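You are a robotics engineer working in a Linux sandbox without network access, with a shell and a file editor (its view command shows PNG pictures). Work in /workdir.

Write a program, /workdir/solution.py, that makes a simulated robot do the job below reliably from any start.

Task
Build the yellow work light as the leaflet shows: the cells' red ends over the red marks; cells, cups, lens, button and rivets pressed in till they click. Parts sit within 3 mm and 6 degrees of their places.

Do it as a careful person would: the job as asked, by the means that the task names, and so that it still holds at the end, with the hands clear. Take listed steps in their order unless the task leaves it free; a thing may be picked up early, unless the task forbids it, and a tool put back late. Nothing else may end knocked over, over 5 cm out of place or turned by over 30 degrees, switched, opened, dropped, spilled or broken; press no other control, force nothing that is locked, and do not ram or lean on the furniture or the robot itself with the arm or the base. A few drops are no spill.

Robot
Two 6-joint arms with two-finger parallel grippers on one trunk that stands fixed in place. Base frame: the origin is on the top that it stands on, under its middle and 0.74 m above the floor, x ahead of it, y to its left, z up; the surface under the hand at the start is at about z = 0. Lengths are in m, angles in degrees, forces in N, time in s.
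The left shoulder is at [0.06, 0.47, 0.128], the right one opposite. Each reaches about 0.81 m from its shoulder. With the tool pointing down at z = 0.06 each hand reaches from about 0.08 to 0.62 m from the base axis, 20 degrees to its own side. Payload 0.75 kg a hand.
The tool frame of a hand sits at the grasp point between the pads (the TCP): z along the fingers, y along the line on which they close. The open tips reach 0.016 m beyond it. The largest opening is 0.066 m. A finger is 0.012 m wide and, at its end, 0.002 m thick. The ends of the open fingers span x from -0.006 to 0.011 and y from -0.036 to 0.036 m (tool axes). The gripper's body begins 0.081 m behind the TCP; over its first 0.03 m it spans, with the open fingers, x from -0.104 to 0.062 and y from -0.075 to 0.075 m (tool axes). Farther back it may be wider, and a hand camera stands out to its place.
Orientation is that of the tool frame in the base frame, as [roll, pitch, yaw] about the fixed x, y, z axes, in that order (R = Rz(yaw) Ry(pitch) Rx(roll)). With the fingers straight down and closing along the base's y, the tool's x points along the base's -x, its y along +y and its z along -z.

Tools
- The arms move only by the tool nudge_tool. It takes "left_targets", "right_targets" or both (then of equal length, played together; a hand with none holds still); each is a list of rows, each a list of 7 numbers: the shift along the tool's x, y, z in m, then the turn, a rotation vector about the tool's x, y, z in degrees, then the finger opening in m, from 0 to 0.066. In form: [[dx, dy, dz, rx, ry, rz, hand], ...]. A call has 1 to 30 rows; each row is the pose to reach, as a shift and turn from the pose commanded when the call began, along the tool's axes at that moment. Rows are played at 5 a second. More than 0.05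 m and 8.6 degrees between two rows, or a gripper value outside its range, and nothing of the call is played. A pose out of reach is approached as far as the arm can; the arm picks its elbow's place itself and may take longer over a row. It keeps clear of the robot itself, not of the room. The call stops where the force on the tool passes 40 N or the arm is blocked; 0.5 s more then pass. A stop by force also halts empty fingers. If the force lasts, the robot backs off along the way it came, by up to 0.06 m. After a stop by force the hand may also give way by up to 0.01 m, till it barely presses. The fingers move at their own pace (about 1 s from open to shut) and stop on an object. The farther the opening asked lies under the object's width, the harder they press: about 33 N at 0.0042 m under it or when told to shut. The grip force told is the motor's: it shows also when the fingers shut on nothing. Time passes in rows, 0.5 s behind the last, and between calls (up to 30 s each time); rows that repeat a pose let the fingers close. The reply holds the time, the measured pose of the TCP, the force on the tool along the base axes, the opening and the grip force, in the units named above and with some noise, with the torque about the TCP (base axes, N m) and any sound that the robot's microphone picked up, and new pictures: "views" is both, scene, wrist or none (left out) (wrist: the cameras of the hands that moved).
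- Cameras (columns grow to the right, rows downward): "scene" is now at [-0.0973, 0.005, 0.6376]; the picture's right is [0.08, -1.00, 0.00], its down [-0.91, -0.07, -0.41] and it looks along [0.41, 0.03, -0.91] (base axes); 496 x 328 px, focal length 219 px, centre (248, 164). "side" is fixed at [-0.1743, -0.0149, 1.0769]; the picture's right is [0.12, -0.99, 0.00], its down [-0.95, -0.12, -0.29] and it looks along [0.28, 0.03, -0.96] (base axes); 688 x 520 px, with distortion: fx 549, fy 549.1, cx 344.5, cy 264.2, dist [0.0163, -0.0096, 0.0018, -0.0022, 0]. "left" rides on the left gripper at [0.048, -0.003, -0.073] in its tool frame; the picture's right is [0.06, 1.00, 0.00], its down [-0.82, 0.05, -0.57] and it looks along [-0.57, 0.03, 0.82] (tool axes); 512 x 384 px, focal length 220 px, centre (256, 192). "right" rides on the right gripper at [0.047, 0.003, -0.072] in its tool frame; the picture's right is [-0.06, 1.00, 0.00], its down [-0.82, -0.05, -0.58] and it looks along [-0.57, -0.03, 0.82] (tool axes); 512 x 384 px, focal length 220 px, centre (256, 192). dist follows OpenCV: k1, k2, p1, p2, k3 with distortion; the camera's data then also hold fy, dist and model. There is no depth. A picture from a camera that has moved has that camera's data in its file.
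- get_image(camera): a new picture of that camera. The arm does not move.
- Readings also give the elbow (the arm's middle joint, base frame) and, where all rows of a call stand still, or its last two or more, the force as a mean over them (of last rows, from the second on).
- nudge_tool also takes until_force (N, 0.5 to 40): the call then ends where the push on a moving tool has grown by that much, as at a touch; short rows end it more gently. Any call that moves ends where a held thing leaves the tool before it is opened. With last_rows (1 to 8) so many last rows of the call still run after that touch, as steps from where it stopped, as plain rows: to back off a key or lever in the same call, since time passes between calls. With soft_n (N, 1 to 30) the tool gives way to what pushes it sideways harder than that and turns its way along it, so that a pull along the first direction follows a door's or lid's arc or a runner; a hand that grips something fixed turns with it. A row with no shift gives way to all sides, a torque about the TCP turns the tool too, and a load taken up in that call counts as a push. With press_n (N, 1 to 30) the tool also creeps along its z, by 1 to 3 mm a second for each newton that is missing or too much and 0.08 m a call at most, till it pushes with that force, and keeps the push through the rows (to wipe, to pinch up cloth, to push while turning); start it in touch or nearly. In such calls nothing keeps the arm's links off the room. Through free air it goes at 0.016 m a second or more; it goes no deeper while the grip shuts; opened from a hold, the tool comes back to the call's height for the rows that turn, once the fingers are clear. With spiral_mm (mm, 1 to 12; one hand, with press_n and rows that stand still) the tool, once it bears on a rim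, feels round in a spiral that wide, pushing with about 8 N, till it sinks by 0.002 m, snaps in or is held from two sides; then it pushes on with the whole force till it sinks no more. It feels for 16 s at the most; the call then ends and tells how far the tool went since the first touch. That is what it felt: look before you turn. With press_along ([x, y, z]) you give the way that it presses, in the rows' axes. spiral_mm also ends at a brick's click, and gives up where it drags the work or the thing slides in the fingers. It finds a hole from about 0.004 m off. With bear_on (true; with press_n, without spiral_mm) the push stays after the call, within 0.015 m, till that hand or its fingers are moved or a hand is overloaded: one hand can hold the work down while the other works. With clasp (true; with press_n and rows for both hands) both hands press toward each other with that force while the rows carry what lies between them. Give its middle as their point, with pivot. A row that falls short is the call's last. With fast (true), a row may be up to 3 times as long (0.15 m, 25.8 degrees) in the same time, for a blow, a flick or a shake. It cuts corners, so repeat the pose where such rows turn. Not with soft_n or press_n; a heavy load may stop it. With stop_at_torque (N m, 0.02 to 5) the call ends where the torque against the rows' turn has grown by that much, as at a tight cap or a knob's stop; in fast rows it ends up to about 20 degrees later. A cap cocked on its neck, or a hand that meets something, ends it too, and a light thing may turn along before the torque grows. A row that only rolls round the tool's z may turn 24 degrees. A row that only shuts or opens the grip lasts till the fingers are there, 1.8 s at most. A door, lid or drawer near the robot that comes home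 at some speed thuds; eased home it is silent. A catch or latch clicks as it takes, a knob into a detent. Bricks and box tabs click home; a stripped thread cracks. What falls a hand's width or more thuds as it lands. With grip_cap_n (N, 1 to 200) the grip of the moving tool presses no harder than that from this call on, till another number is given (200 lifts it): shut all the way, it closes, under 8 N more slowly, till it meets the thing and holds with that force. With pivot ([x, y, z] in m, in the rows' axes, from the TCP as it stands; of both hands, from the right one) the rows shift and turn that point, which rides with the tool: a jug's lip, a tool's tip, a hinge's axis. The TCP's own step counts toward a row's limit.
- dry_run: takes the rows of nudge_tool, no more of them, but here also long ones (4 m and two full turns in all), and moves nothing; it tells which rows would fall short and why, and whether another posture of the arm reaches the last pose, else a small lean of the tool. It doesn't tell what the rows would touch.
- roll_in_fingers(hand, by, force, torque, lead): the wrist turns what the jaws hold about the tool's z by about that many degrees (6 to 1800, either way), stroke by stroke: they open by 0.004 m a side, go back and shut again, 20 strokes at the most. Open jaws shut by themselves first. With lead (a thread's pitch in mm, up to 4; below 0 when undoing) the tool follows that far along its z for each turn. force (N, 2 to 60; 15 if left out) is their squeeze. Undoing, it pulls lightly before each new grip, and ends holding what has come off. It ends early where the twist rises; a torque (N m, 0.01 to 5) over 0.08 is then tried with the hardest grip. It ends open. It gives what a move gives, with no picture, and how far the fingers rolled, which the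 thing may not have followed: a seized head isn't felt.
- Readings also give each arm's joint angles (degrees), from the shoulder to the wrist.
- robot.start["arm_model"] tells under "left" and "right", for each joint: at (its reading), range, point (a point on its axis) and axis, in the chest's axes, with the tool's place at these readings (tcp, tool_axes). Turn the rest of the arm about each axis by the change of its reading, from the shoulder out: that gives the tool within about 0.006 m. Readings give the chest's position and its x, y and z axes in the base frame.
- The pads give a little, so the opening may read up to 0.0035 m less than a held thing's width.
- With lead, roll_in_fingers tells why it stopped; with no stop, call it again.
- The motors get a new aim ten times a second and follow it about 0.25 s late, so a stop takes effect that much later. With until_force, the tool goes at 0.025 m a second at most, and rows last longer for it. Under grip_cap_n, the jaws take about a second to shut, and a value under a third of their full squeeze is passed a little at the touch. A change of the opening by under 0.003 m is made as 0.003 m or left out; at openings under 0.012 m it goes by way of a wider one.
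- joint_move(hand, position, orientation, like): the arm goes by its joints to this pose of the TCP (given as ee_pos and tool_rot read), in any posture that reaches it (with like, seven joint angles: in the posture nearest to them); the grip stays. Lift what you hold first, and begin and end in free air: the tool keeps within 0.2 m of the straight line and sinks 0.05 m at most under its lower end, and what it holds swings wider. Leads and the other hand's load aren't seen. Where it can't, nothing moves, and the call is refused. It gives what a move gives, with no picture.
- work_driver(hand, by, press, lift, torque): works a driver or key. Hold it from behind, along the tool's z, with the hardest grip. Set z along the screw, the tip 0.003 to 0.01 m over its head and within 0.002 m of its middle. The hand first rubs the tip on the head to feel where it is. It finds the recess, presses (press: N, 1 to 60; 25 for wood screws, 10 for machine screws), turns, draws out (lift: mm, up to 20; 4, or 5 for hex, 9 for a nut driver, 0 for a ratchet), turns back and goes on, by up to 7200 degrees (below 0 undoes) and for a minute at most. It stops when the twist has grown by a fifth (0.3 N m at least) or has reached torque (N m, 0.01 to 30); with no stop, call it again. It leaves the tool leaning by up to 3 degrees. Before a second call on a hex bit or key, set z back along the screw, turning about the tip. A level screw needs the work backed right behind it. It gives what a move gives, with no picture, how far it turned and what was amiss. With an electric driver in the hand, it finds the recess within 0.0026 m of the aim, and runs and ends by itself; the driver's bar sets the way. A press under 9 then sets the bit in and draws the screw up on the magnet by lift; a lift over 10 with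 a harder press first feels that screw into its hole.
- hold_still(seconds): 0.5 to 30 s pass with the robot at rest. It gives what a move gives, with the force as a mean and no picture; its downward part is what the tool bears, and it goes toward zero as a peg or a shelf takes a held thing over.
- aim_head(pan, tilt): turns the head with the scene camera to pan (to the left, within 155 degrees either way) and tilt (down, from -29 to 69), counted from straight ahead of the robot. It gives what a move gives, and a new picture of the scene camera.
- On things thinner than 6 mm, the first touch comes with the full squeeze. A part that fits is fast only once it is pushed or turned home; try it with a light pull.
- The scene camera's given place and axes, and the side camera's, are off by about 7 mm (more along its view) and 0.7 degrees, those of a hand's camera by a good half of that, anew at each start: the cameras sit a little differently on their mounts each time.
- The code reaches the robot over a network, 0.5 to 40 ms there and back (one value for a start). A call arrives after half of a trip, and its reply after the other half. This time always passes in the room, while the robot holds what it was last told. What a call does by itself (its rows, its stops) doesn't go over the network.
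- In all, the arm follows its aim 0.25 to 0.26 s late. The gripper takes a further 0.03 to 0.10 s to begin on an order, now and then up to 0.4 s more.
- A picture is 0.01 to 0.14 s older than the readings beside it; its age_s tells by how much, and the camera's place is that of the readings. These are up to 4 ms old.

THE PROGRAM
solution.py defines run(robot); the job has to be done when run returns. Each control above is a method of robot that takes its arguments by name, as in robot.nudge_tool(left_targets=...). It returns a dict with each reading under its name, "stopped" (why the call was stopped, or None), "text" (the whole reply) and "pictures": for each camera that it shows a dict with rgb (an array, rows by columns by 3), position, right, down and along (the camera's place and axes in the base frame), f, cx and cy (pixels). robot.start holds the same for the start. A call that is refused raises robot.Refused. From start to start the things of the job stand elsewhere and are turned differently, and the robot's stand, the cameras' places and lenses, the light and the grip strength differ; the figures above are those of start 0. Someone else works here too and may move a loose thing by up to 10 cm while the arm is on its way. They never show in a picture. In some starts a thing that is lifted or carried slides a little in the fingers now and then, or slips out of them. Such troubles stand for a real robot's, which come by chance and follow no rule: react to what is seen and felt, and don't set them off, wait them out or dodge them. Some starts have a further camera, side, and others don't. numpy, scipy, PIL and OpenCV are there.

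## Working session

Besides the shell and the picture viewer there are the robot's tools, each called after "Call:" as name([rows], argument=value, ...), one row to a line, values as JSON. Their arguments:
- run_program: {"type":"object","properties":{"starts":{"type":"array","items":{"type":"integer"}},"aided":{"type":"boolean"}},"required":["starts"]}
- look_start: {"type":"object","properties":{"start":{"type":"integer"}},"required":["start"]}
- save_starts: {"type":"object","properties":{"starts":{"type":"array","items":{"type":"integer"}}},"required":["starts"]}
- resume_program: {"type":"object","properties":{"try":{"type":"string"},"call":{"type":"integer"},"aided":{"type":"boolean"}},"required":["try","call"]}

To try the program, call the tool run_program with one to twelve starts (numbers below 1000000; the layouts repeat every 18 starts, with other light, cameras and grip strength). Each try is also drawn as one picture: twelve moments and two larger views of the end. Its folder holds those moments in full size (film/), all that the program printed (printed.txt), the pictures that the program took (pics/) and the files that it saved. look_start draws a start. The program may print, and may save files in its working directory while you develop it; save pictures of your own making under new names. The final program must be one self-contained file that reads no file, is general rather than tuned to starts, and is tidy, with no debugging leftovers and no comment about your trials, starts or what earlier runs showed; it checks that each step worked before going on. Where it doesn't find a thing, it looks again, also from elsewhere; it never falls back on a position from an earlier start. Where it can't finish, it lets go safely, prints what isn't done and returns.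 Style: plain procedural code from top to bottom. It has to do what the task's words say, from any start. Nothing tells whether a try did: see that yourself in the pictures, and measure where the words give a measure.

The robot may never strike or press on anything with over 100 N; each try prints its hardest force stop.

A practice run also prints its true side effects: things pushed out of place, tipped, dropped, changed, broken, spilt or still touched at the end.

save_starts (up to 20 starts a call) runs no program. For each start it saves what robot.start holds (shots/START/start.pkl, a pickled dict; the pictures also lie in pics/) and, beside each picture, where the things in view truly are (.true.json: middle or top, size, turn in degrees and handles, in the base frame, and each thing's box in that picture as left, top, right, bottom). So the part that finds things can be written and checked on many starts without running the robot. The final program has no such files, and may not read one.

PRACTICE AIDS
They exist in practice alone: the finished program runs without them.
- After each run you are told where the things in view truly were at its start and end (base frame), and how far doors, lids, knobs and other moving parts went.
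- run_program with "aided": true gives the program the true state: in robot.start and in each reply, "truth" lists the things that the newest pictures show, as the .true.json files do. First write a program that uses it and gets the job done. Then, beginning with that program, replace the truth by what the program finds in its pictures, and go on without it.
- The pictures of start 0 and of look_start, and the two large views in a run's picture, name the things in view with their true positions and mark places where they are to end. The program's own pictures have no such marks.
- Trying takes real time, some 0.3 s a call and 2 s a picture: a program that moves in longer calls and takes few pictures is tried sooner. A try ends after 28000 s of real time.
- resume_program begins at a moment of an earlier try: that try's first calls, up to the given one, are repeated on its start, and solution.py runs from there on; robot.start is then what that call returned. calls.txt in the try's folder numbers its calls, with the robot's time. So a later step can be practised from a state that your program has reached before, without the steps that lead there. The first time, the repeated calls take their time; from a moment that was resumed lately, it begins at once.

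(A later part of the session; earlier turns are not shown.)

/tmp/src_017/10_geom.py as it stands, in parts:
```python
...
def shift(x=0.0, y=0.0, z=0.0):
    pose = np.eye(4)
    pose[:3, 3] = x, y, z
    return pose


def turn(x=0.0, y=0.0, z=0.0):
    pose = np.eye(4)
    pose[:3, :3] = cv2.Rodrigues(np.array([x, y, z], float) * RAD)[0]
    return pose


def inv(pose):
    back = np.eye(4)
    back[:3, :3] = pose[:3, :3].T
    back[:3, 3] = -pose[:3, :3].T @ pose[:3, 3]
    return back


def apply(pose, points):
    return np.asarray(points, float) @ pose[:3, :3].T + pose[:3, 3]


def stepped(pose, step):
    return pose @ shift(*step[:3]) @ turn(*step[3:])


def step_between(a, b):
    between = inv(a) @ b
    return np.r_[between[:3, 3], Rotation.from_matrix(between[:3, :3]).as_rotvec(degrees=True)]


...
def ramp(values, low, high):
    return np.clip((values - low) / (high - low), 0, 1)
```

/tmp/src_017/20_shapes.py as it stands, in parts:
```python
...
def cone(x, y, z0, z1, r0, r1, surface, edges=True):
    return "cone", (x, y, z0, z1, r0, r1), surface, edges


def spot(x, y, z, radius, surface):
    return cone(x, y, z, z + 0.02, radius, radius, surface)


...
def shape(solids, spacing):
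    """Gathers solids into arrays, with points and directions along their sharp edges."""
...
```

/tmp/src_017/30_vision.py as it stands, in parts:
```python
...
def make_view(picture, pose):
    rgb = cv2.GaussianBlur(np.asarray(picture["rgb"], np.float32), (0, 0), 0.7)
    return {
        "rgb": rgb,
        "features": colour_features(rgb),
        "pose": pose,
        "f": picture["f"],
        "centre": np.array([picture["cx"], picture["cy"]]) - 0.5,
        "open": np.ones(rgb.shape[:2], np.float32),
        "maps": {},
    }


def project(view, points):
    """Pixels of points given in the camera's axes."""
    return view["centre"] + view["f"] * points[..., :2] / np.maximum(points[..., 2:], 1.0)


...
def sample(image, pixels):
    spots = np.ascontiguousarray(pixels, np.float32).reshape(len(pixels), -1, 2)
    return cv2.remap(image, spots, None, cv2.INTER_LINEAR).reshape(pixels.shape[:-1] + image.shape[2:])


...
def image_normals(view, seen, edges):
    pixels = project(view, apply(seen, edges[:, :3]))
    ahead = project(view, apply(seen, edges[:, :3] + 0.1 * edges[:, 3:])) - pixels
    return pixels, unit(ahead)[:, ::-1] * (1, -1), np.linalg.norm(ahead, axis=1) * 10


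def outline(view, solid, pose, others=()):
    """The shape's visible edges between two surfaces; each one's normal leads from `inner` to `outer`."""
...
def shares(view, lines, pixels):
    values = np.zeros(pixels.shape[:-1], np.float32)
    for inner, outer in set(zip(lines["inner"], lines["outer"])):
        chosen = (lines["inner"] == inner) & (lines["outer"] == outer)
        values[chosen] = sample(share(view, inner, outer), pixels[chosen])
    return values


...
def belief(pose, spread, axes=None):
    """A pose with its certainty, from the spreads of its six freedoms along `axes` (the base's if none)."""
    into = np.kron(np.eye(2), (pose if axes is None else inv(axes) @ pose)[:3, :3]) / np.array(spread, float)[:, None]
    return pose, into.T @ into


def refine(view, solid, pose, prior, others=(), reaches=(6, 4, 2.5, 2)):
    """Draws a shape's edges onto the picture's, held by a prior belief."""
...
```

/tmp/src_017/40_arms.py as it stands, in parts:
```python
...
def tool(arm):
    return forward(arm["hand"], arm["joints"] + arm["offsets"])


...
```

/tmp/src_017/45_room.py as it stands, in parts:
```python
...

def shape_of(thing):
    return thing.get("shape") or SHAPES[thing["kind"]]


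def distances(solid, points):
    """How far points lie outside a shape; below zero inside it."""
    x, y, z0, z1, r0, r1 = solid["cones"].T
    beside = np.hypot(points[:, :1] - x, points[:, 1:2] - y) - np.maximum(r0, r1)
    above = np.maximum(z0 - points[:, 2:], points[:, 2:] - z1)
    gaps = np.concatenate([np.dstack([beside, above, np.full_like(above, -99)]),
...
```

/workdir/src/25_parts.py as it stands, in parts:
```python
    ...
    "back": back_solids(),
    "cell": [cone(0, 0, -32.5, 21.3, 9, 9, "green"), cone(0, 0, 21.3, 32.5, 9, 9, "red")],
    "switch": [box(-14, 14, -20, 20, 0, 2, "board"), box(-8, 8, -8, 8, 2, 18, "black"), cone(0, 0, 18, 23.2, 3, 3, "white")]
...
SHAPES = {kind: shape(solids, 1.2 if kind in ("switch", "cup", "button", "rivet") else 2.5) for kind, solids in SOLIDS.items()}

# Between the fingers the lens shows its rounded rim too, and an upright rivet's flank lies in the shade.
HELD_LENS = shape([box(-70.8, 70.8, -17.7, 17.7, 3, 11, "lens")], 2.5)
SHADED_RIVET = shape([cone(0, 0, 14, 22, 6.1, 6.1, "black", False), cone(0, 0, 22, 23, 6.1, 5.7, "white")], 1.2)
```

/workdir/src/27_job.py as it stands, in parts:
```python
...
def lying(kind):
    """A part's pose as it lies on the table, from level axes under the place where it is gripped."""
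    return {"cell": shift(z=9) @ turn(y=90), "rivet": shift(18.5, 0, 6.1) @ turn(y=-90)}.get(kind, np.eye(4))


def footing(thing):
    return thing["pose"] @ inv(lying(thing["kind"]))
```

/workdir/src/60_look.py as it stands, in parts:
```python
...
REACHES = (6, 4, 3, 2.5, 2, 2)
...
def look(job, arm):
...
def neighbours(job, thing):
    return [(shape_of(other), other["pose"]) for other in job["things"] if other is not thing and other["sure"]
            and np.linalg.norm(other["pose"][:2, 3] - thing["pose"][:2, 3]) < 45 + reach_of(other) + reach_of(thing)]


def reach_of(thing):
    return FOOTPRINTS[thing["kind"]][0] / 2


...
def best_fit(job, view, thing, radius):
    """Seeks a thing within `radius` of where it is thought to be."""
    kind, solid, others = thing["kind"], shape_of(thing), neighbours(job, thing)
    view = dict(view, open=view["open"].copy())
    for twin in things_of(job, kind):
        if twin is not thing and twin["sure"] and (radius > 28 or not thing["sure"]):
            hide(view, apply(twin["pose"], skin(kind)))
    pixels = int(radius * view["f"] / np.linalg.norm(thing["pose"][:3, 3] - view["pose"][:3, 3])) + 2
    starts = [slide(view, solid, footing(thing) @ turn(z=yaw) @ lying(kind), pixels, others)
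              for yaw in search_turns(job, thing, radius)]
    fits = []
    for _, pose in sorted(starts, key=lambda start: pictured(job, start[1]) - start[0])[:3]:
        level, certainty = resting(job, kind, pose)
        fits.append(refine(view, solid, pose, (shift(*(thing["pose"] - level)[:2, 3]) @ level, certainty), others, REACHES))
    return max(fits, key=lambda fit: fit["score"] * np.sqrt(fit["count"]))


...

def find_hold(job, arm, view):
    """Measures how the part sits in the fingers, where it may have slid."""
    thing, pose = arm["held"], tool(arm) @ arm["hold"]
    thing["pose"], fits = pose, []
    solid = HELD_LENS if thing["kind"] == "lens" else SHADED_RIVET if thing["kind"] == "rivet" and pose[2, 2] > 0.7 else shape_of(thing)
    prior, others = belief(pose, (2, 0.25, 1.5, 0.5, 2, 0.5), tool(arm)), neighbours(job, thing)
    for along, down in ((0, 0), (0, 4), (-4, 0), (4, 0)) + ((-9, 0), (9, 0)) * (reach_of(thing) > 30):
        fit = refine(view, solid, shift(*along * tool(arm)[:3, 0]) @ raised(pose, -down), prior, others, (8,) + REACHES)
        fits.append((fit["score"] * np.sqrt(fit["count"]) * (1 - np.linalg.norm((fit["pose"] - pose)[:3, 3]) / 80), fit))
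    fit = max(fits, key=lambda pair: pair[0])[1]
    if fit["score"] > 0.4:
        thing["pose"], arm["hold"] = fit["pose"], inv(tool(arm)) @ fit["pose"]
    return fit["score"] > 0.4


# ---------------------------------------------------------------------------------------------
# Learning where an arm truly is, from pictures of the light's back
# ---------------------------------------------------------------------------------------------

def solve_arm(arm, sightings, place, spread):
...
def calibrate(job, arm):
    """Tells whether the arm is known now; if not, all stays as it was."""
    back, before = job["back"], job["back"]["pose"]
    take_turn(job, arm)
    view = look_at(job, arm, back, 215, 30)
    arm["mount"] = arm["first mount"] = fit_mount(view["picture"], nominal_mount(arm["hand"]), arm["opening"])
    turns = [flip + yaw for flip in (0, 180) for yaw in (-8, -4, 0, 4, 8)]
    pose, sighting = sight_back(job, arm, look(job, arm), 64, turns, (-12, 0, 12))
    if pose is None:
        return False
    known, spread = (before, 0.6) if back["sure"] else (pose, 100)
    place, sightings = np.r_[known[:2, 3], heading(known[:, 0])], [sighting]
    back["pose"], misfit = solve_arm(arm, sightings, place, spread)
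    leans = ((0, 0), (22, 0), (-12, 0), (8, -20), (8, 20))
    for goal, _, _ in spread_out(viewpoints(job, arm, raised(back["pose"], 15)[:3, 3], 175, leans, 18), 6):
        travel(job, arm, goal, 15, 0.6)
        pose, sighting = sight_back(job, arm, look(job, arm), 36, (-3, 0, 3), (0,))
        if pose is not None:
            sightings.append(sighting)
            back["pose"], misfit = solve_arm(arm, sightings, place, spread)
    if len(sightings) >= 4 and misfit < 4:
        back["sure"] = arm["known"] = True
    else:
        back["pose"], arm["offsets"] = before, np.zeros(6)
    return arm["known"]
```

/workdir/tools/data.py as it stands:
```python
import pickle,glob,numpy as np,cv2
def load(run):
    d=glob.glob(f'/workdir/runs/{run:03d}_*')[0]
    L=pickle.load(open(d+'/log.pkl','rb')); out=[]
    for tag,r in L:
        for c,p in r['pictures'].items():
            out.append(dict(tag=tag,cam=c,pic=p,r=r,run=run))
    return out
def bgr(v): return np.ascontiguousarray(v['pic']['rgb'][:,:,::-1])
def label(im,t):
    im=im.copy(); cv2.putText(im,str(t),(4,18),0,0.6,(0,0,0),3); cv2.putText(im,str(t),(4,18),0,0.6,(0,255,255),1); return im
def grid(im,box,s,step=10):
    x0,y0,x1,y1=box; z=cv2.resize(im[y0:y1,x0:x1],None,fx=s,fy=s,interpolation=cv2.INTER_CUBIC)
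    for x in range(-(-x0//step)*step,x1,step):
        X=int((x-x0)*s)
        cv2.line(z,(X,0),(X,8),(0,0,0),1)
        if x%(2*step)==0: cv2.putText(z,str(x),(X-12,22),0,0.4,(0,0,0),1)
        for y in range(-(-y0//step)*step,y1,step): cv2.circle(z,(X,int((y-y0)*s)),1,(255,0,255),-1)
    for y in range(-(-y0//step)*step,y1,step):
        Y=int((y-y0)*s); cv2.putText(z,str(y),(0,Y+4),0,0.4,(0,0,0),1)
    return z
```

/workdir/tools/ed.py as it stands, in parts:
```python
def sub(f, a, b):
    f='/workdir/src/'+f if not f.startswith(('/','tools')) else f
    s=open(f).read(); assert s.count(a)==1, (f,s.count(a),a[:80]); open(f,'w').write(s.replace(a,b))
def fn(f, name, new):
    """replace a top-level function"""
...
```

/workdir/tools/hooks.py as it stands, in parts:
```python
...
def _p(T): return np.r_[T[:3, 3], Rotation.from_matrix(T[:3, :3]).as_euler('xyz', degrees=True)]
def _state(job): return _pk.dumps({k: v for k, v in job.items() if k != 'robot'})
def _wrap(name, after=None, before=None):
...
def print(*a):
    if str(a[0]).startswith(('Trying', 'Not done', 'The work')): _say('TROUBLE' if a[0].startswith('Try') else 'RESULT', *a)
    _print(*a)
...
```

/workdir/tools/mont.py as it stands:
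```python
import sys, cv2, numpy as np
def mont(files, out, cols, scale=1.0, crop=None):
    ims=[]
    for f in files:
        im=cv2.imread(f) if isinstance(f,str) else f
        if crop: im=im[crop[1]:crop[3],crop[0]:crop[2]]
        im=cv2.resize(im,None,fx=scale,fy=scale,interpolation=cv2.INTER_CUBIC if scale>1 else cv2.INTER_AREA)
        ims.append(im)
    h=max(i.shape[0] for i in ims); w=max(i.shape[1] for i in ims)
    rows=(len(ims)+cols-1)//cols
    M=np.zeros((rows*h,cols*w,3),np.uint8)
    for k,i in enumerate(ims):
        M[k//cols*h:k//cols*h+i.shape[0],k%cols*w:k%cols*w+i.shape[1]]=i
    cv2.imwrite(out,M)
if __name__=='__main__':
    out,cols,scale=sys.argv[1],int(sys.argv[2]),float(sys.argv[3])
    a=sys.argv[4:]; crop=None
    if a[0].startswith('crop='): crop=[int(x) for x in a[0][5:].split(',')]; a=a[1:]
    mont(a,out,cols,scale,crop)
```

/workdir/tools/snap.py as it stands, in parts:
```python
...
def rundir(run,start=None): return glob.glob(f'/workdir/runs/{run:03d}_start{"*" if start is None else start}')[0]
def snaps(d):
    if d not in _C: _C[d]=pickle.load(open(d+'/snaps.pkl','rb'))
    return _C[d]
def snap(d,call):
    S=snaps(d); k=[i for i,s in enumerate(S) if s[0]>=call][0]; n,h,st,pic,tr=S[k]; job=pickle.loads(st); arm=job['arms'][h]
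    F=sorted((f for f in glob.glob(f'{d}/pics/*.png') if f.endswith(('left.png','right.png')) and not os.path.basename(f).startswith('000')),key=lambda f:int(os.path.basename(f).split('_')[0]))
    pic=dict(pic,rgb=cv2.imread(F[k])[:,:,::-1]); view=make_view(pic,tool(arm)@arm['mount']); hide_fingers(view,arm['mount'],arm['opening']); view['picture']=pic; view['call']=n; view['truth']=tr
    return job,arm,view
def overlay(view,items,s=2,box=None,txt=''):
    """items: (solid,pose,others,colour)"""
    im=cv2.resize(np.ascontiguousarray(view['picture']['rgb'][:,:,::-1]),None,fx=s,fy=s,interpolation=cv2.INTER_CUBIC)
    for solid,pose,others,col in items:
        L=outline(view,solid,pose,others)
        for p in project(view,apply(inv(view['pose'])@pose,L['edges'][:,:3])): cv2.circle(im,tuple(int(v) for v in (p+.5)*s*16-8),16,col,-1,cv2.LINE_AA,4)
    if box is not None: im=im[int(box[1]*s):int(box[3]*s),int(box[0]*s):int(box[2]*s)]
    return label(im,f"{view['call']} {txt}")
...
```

View /workdir/v/a.png

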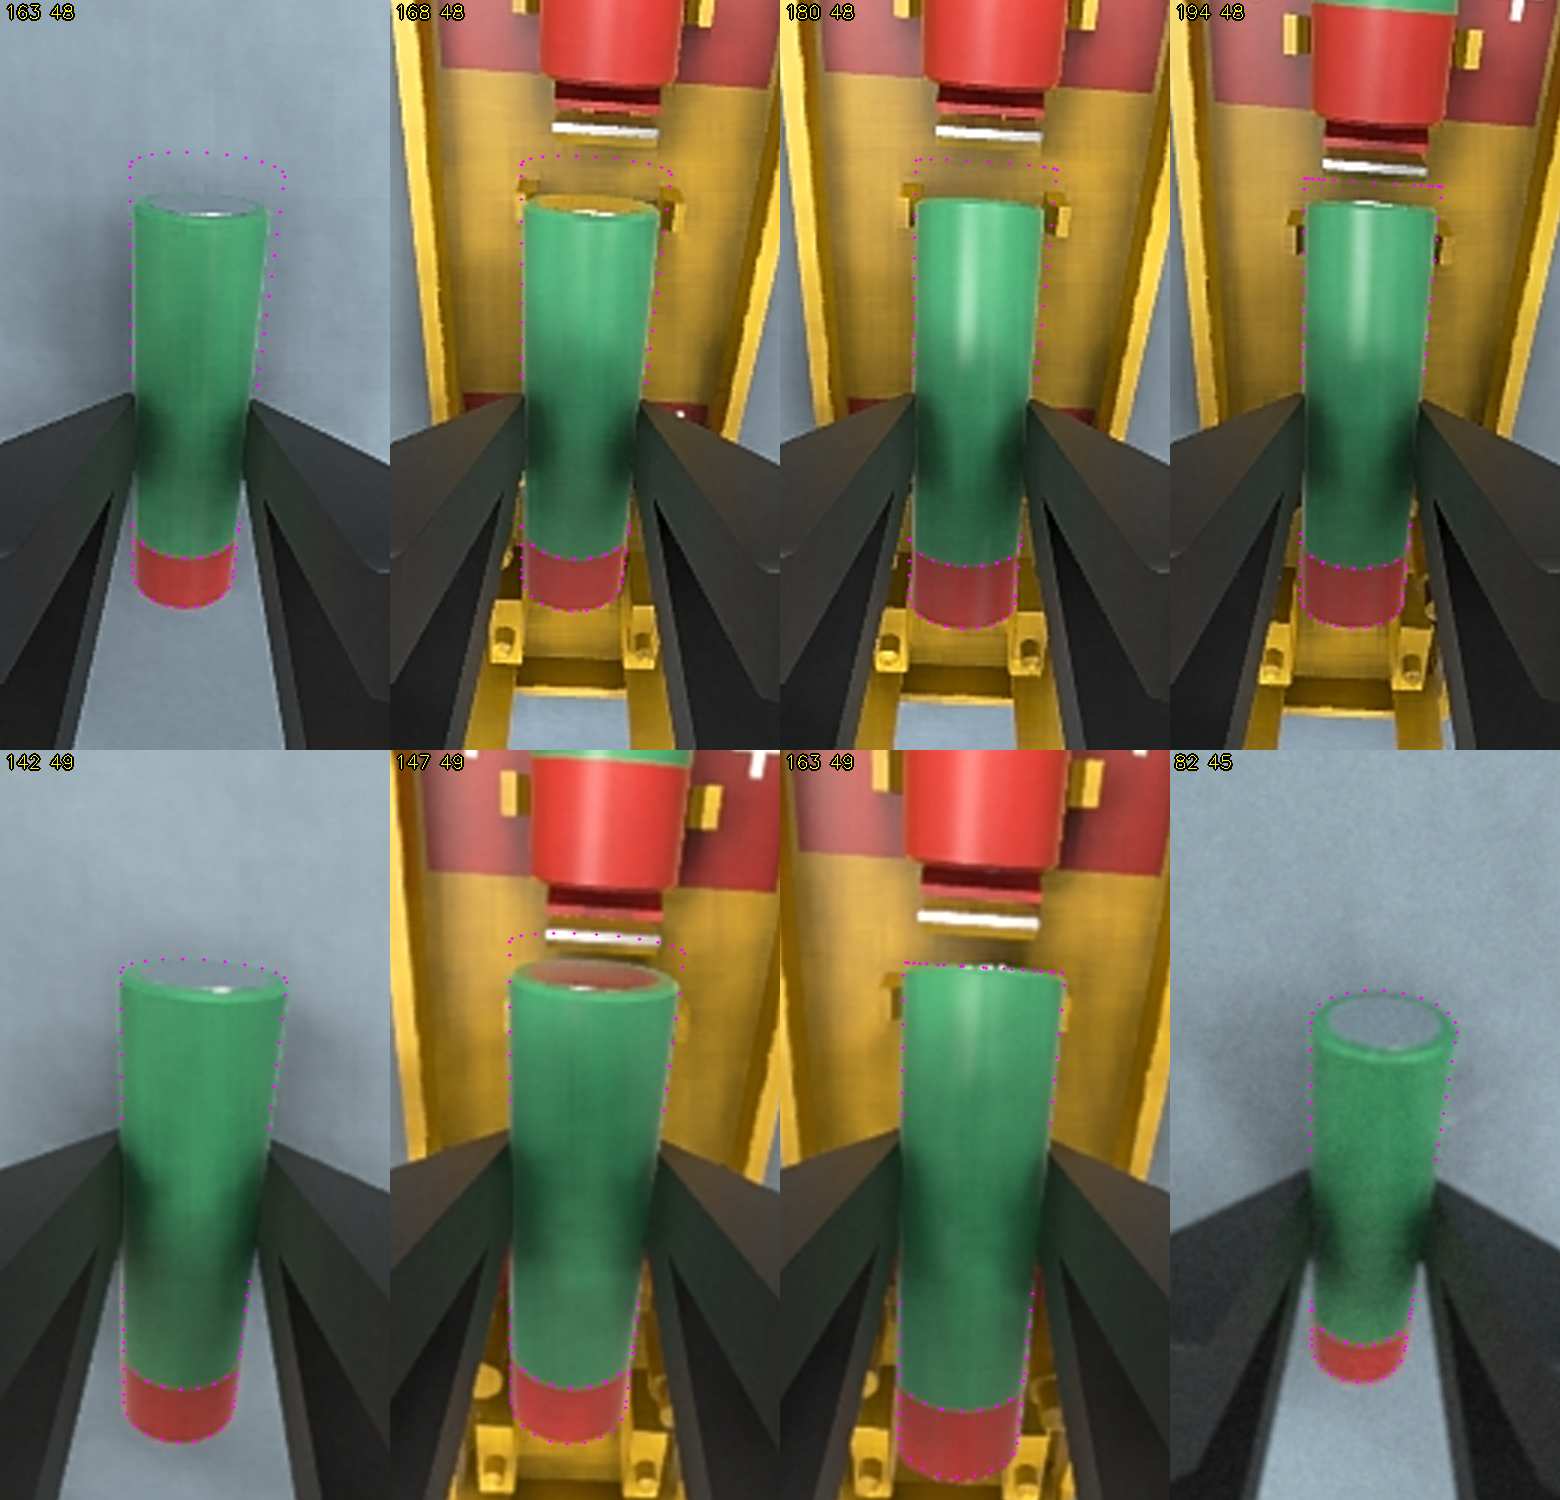

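```bash
cd /workdir && cp -r src src_018 && cat > /tmp/e1.py <<'EOF'
exec(open('/workdir/tools/ed.py').read())
fn('30_vision.py','slide','''
def slide(view, solid, pose, radius, others=(), axes=((1, 0, 0), (0, 1, 0))):
    """Slides a shape by up to `radius` along two axes: the best match with the picture, and its pose."""
    lines = outline(view, solid, pose, others)
    if len(lines["edges"]) < 6:
        return 0.0, pose
    lines = {key: value[::len(value) // 200 + 1] for key, value in lines.items()}
    seen = inv(view["pose"]) @ pose
    points, normals = apply(seen, lines["edges"][:, :3]), np.float32(image_normals(view, seen, lines["edges"])[1])
    steps = np.linspace(-radius, radius, 2 * int(radius * view["f"] / np.linalg.norm(points, axis=1).mean() / 2) + 3)
    moves = np.stack(np.meshgrid(steps, steps), axis=-1).reshape(-1, 2) @ np.array(axes)
    pixels = project(view, np.float32(points)[:, None] + np.float32(moves @ view["pose"][:3, :3]))
    inside, outside = (pixels + s * normals[:, None] for s in (-2, 2))
    match = (shares(view, lines, inside) - shares(view, lines, outside)) * sample(view["open"], outside)
    score = lines["weight"] @ match / (lines["weight"].sum() + 5) * (1 - 0.1 * (moves ** 2).sum(axis=1) / radius ** 2)
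    return score.max(), shift(*moves[score.argmax()]) @ pose
''')
sub('30_vision.py','''"f": picture["f"],
        "centre": np.array([picture["cx"], picture["cy"]]) - 0.5,''','''"f": float(picture["f"]),
        "centre": np.float32([picture["cx"], picture["cy"]]) - 0.5,''')
sub('60_look.py','''    pixels = int(radius * view["f"] / np.linalg.norm(thing["pose"][:3, 3] - view["pose"][:3, 3])) + 2
    starts = [slide(view, solid, footing(thing) @ turn(z=yaw) @ lying(kind), pixels, others)''','''    starts = [slide(view, solid, footing(thing) @ turn(z=yaw) @ lying(kind), radius, others)''')
sub('60_look.py','look(job, arm), 64, turns','look(job, arm), 66, turns')
sub('60_look.py','look(job, arm), 36, (-3','look(job, arm), 30, (-3')
sub('25_parts.py','''cone(0, 0, 21.3, 32.5, 9, 9, "red")],''','''cone(0, 0, 21.3, 32.5, 9, 9, "red"), spot(0, 0, -32.52, 7.3, "mat")],''')
fn('60_look.py','find_hold','''
def find_hold(job, arm, view):
    """Measures how the part sits in the fingers, where it may have slid or pivoted."""
    thing, pose, grip = arm["held"], tool(arm) @ arm["hold"], tool(arm) @ shift(3.5, 0, 10)
    thing["pose"], plane = pose, grip[:3, (0, 2)].T
    solid, others, long = shape_of(thing), neighbours(job, thing), reach_of(thing) > 30
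    starts = [slide(view, solid, grip @ turn(y=pitch) @ inv(grip) @ pose, 9 if long else 6, others, plane)
              for pitch in ((0, -5, 5, -10, 10, -15, 15) if long else (0,))]
    fits = []
    for start in [pose] + [start for _, start in sorted(starts, key=lambda start: -start[0])[:2]]:
        prior = belief(start, (2, 0.25, 1.5, 0.5, 2, 0.5), tool(arm))
        fit = refine(view, solid, start, prior, others, REACHES[1:])
        moved = np.linalg.norm(step_between(pose, fit["pose"]) * (1, 1, 1, 0.5, 0.5, 0.5))
        fits.append((fit["score"] * np.sqrt(fit["count"]) * (1 - 0.15 * ramp(moved, 0.5, 3)), fit))
    fit = max(fits, key=lambda pair: pair[0])[1]
    if fit["score"] > 0.4:
        thing["pose"], arm["hold"] = fit["pose"], inv(tool(arm)) @ fit["pose"]
    return fit["score"] > 0.4
''')
fn('45_room.py','shape_of','''
def shape_of(thing):
    """Off the table the lens shows its rounded rim too, and an upright rivet's flank lies in the shade."""
    if thing["kind"] == "lens" and thing["pose"][2, 3] > 12:
        return RAISED_LENS
    if thing["kind"] == "rivet" and thing["pose"][2, 2] > 0.7:
        return UPRIGHT_RIVET
    return thing.get("shape") or SHAPES[thing["kind"]]
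''')
sub('25_parts.py','''
# Between the fingers the lens shows its rounded rim too, and an upright rivet's flank lies in the shade.
HELD_LENS =''','''RAISED_LENS =''')
sub('25_parts.py','SHADED_RIVET =','UPRIGHT_RIVET =')
EOF
python3 /tmp/e1.py
cat > tools/holds.py <<'EOF'
# holds.py RUN kind [starts...] : replays the hold fits of a run with the present source
import sys; A=sys.argv[1:]; sys.argv=['x']
exec(open('/workdir/tools/snap.py').read().split("if __name__")[0])
import re
run,kind=int(A[0]),A[1]
for d in sorted(glob.glob(f'/workdir/runs/{run:03d}_start*')):
    st=int(d.split('start')[1])
    if A[2:] and str(st) not in A[2:]: continue
    L=open(d+'/trace.txt').read().split('\n'); out=[]; prev=None
    for i,l in enumerate(L):
        if ' grip ' in l: prev=None
        if '  hold ' not in l: continue
        c=int(l.split()[0]); job,arm,view=snap(d,c)
        if arm['held']['kind']!=kind: continue
        old=np.array(re.search(r'\[(.*)\]',l).group(1).split(),float)
        h0=arm['hold']; oldh=inv(stepped(inv(h0),-old))
        if prev is not None: arm['hold']=prev
        else: out.append('|')
        b=arm['hold']; t=time.process_time(); ok=find_hold(job,arm,view); t=time.process_time()-t; prev=arm['hold']
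        s=-step_between(inv(b),inv(arm['hold'])); e=-step_between(inv(oldh),inv(arm['hold']))
        out.append('%d%s(%.1f %.1f %.0f°)'%(c,'' if ok else 'F',s[0],s[2],s[4])+('*vs old %.1f %.1f %.0f°*'%(e[0],e[2],e[4]) if np.linalg.norm(e*(1,1,1,.5,.5,.5))>1 else ''))
    print(st,' '.join(out))
EOF
export OMP_NUM_THREADS=1; python3 tools/holds.py 18 cell & python3 tools/holds.py 17 cell > /tmp/o2; wait; cat /tmp/o2
```

```text
44 | 153(0.1 0.2 1°) 158(0.1 -0.2 0°) | 183(0.4 0.7 2°) 189(0.1 -0.6 -0°)
45 | 53(-1.0 0.4 1°) 59(-1.0 3.2 -4°)*vs old -0.5 2.2 -3°* | 82(-2.1 3.1 -1°)*vs old -0.3 1.1 -1°* 88(-0.2 0.5 -0°)*vs old -1.8 2.7 -1°* 97(0.1 0.2 -1°)*vs old -2.0 3.3 -2°* | 147(-1.5 5.3 9°)*vs old -1.3 5.1 9°* 152(0.2 -0.7 -0°)*vs old -0.8 4.2 8°* 166(-2.7 2.1 0°)*vs old -2.2 6.6 8°* | 211(-1.5 4.4 -5°)*vs old -1.7 3.6 -4°* 216(-0.0 0.1 -1°)*vs old -2.7 3.8 -2°* 226(3.2 -0.2 -14°)*vs old 3.4 1.9 -16°* | 271(-0.3 2.3 10°)*vs old -0.2 1.9 9°* 276(-0.1 0.3 0°)*vs old -0.3 1.9 9°* 290(-1.2 0.2 3°)*vs old -0.2 2.1 11°* | 336(-1.6 8.4 -9°)*vs old -1.8 7.5 -9°* 341(0.1 0.1 -0°)*vs old -1.9 7.2 -9°* 351(2.1 0.8 -10°)*vs old 2.1 7.7 -18°* | 400(0.3 2.0 -9°)*vs old 1.5 0.3 -9°* 405(-1.2 1.2 1°)*vs old -0.6 2.7 -7°*
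46 | 56(-0.5 1.3 2°) 58(0.0 0.1 0°) | 123(0.1 0.5 2°) 128(0.2 -0.4 0°) | 155(0.1 1.0 2°) 161(-0.0 -0.3 1°)
47 | 133(0.3 0.0 2°) 138(-0.1 0.0 0°) | 162(-1.5 2.4 1°)*vs old -1.2 0.7 1°* 168(0.1 0.1 -0°)*vs old -1.5 1.1 1°*
48 | 128(0.4 -0.0 2°) 134(0.2 -0.1 0°) | 163(-1.1 10.1 0°)*vs old -4.9 7.0 -2°* 168(0.0 -0.4 0°)*vs old -4.8 6.5 -1°* 180(2.9 -1.2 -10°)*vs old 3.1 4.7 -11°* 194(-0.3 -0.1 -0°)*vs old 3.9 1.7 -13°* | 239(0.6 2.0 -10°)*vs old 2.4 0.7 -10°* 244(0.1 -0.1 -0°)*vs old 2.6 0.3 -10°* 261(0.4 -0.9 -0°)*vs old 2.2 0.2 -9°* | 306(-0.1 0.6 1°) 311(0.5 0.2 5°)*vs old 0.4 -0.8 1°* 335(-0.9 -1.9 11°)*vs old 3.3 -2.0 10°*
49 | 113(0.7 -1.9 2°)*vs old 0.4 -0.8 1°* 119(-0.0 -0.0 -0°)*vs old 0.5 -0.9 1°* | 142(-1.7 2.3 -1°) 147(0.3 -0.5 0°)*vs old -2.1 1.8 0°* 163(2.3 -2.3 -11°)*vs old 1.9 1.5 -9°* | 209(0.8 1.9 -6°)*vs old 1.5 0.1 -6°* 217(-2.9 3.2 0°)*vs old 1.6 1.1 -6°*
50 | 84(-0.7 2.5 2°) 89(-0.1 0.1 0°) | 112(-1.7 1.8 0°)*vs old -1.3 1.7 -1°* 118(-0.2 0.4 -0°)*vs old -1.3 1.8 -1°*
51 | 120(-1.3 1.5 0°) 127(-0.2 0.4 -1°) | 155(-1.4 1.8 0°) 161(-0.4 0.5 -0°)
52 | 115(-0.1 0.2 -1°) 120(0.1 -0.2 0°) | 141(-0.2 2.5 3°) 147(-0.2 0.3 -0°)
53 | 202(-1.5 3.6 4°)*vs old -0.8 0.7 2°* 205(0.3 -0.2 -1°) | 226(0.0 -0.0 -1°) 231(0.0 -0.1 0°) | 254(0.1 -0.4 -1°) 259(-0.3 0.1 0°)
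54 | 91(0.0 0.7 1°) 97(0.1 -0.6 1°) | 119(-0.1 0.5 -0°) 124(0.0 -0.2 0°)
55 | 82(-0.0 0.7 3°) 87(0.1 -0.2 0°) | 107(-1.1 1.6 -0°) 113(-0.4 0.5 -0°)*vs old -0.8 0.7 0°*
36 | 82(-0.0 0.6 1°) 88(0.2 -0.5 1°) | 110(-0.8 0.9 -0°) 115(-0.2 -0.1 1°)
37 | 78(-0.2 0.5 3°) 83(-0.0 0.1 -0°) | 105(-1.4 1.5 -0°) 111(0.0 0.1 -0°)*vs old -1.9 2.0 0°*
38 | 105(0.0 0.5 2°) 112(-0.5 1.0 -1°) | 134(-1.3 1.7 0°) 139(-0.3 0.3 -0°)
39 | 58(0.4 -0.5 -1°) 64(0.0 -0.2 0°) | 86(0.6 -0.3 -1°) 91(0.2 -0.4 0°)
40 | 83(0.2 0.2 2°)*vs old 0.5 -1.0 1°* 89(0.2 -0.2 0°)*vs old 0.6 -1.2 1°* | 113(-0.3 0.5 0°) 118(-0.8 2.6 -3°)*vs old -1.7 3.4 -3°*
41 | 84(0.1 0.7 2°) 89(0.3 -0.6 0°) | 114(-1.6 2.1 -1°) 120(-0.2 0.4 -0°)
42 | 86(0.1 0.6 1°) 91(0.1 -0.2 0°) | 111(0.1 0.3 3°) 117(-0.1 0.1 -1°)
43 | 64(-1.9 2.3 -1°) 70(0.3 -0.2 -0°) | 114(-0.6 0.8 -0°) 119(-0.2 0.1 0°)
```

```bash
cd /workdir && cat > /tmp/h.py <<'EOF'
import sys; A=sys.argv[1:]; sys.argv=['x']
exec(open('/workdir/tools/snap.py').read().split("if __name__")[0])
ims=[]
for a in A:
    run,st,c=map(int,a.split(','))
    job,arm,view=snap(rundir(run,st),c); thing=arm['held']; p0=tool(arm)@arm['hold']; others=neighbours(job,thing)
    find_hold(job,arm,view)
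    ims.append(overlay(view,[(shape_of(thing),p0,others,(255,0,0)),(shape_of(thing),thing['pose'],others,(255,0,255))],4,(205,int(os.environ.get('Y0',50)),305,int(os.environ.get('Y1',270))),str(st)))
mont(ims,'/workdir/v/a.png',4)
EOF
python3 /tmp/h.py 18,44,153 18,50,84 18,50,112 18,51,120 17,41,114 17,43,64 18,53,202 18,49,113
```

```text
(no output)
```

View /workdir/v/a.png

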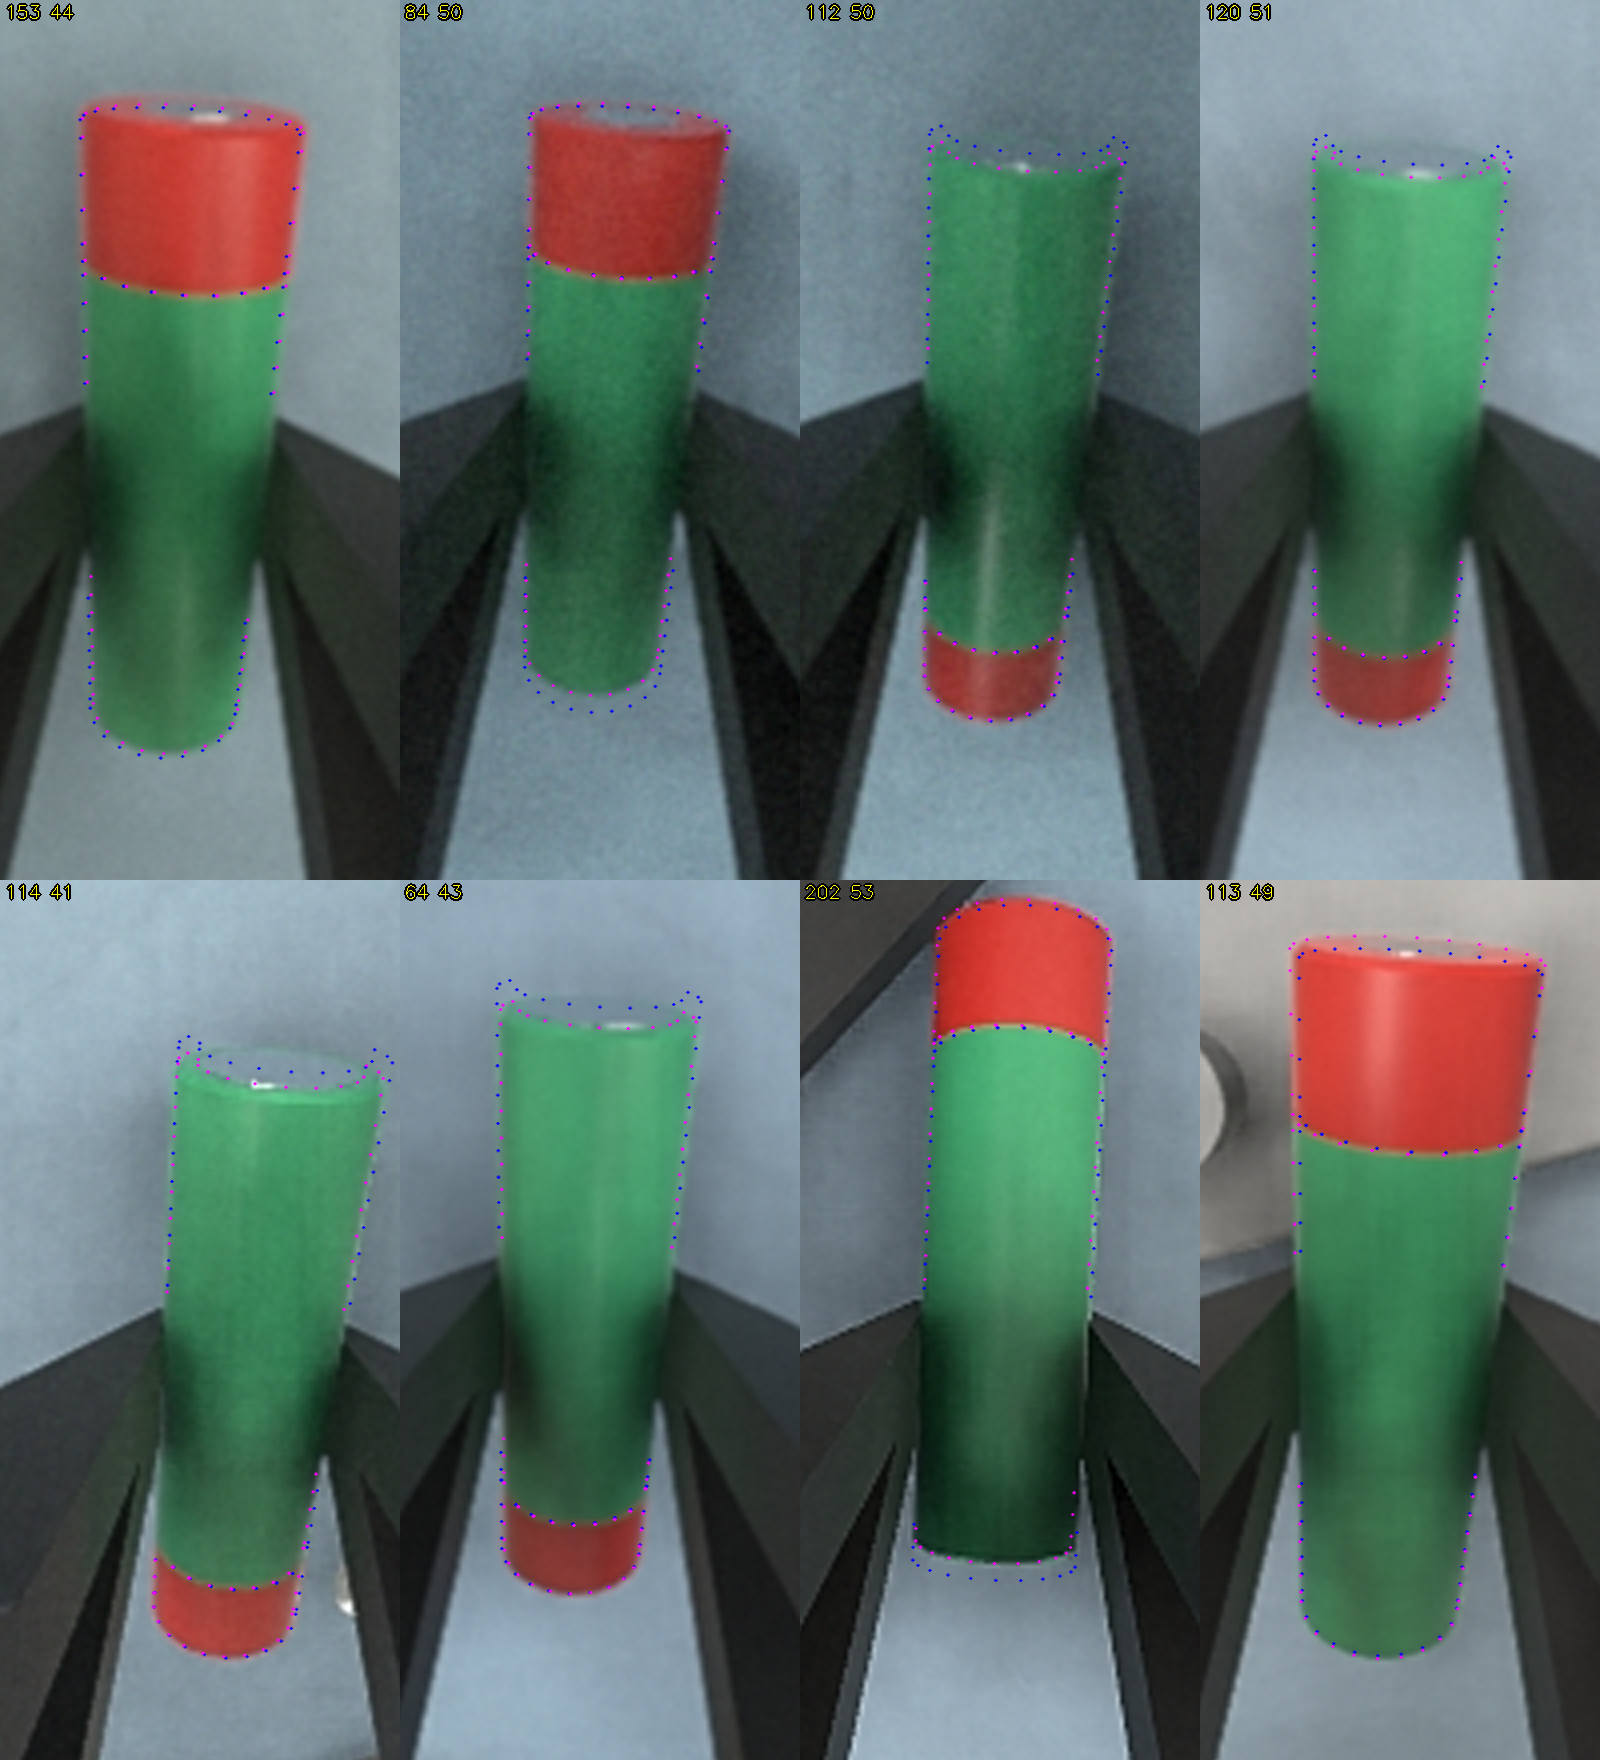

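```bash
cd /workdir && cat > /tmp/cf.py <<'EOF'
import sys; A=sys.argv[1:]; sys.argv=['x']
exec(open('/workdir/tools/snap.py').read().split("if __name__")[0])
V=[(18,44,153),(18,44,183),(18,46,56),(18,46,123),(18,46,155),(18,47,133),(18,47,162),(18,48,128),(18,49,113),(18,49,142),(18,50,84),(18,50,112),(18,51,120),(18,51,155),(18,52,115),(18,52,141),(18,53,226),(18,53,254),(18,54,91),(18,54,119),(18,55,82),(18,55,107),(17,36,82),(17,36,110),(17,37,78),(17,37,105),(17,38,105),(17,38,134),(17,39,58),(17,39,86),(17,40,83),(17,40,113),(17,41,84),(17,41,114),(17,42,86),(17,42,111),(17,43,64),(17,43,114)]
D=[]
for run,st,c in V:
    job,arm,view=snap(rundir(run,st),c); D.append((view,tool(arm)@arm['hold'],tool(arm),arm['hold'][0,2]>0))
def model(p):
    a,b,c,f,g,rd,re,rr=p
    return shape([cone(0,0,-a,-a+f,9-f,9,"green"),cone(0,0,-a+f,b,9,9,"green"),cone(0,0,b,c-g,rr,rr,"red"),cone(0,0,c-g,c,rr,rr-g,"red"),spot(0,0,-a-0.02,rd,"mat"),spot(0,0,c,re,"mat")],2.5)
def ev(p,spread=(2,0.25,0.15,0.5,0.3,0.5),out=False):
    S=model(p); R=[]
    for view,pose,T,plus in D:
        f=refine(view,S,pose,belief(pose,spread,T),(),(5,3,2.5,2)); 
        w=f['lines']['weight']*(f['weight']>0.02)
        R.append((plus,(w*np.exp(-(f['miss']/0.8)**2)).sum()/f['lines']['weight'].sum(),*(inv(T)@f['pose']-inv(T)@pose)[[0,2],3],(T[:3,:3].T@pose[:3,:3]@step_between(pose,f['pose'])[3:])[1]))
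    R=np.array(R,float)
    if out: print(p,'plus near',R[R[:,0]==1,1:].mean(0),R[R[:,0]==1,2:].std(0),'minus near',R[R[:,0]==0,1:].mean(0),R[R[:,0]==0,2:].std(0))
    return R[:,1].mean()
p=np.array([31.8,21.3,32.5,0.6,0.6,7.3,5,9.0]); best=ev(p,out=True)
for step in (0.4,0.2):
  for k in (0,2,3,4,5,6,7):
    for s in (1,-1):
        while True:
            q=p.copy(); q[k]+=s*step*(0.3 if k==7 else 1)
            if q[3]<0.05 or q[4]<0.05: break
            v=ev(q)
            if v>best+0.0005: p,best=q,v
            else: break
  ev(p,out=True)
ev(p,(2,0.25,1.5,0.5,2,0.5),True)
EOF
OMP_NUM_THREADS=1 python3 /tmp/cf.py
```

```text
bash:  7579 Killed                     OMP_NUM_THREADS=1 python3 /tmp/cf.py
```

```bash
cd /workdir && free -g | head -2; df -h /workdir | tail -1; sed -i 's/    if d not in _C: _C\[d\]=/    if d not in _C: _C.clear(); _C[d]=/' tools/snap.py && sed -i "s/def _state(job): return _pk.dumps({k: v for k, v in job.items() if k != 'robot'})/def _state(job): return _pk.dumps({k: ({h: {a: b for a, b in arm.items() if a != 'optics'} for h, arm in v.items()} if k == 'arms' else v) for k, v in job.items() if k != 'robot'})/" tools/hooks.py && OMP_NUM_THREADS=1 python3 /tmp/cf.py
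```

```text
               total        used        free      shared  buff/cache   available
Mem:               3           0           3           0           0           3
/dev/vda        252G  7.3G   74G   9% /
[31.8 21.3 32.5  0.6  0.6  7.3  5.   9. ] plus near [0.63 0.21 0.03 0.07] [0.27 0.04 0.13] minus near [ 0.63 -0.25  0.01 -0.01] [0.4  0.03 0.07]
[31.4  21.3  33.3   0.6   0.6   7.3   4.6   8.88] plus near [ 0.68  0.05  0.   -0.  ] [0.15 0.04 0.11] minus near [0.74 0.08 0.02 0.04] [0.35 0.03 0.09]
[31.2  21.3  33.3   0.6   0.6   7.3   4.6   8.88] plus near [ 0.68  0.04 -0.01 -0.03] [0.16 0.04 0.1 ] minus near [0.74 0.1  0.02 0.03] [0.34 0.03 0.08]
[31.2  21.3  33.3   0.6   0.6   7.3   4.6   8.88] plus near [ 0.81 -0.04 -0.03 -0.46] [0.34 0.89 1.19] minus near [ 0.8   0.29  0.04 -0.42] [0.51 0.65 0.43]
```

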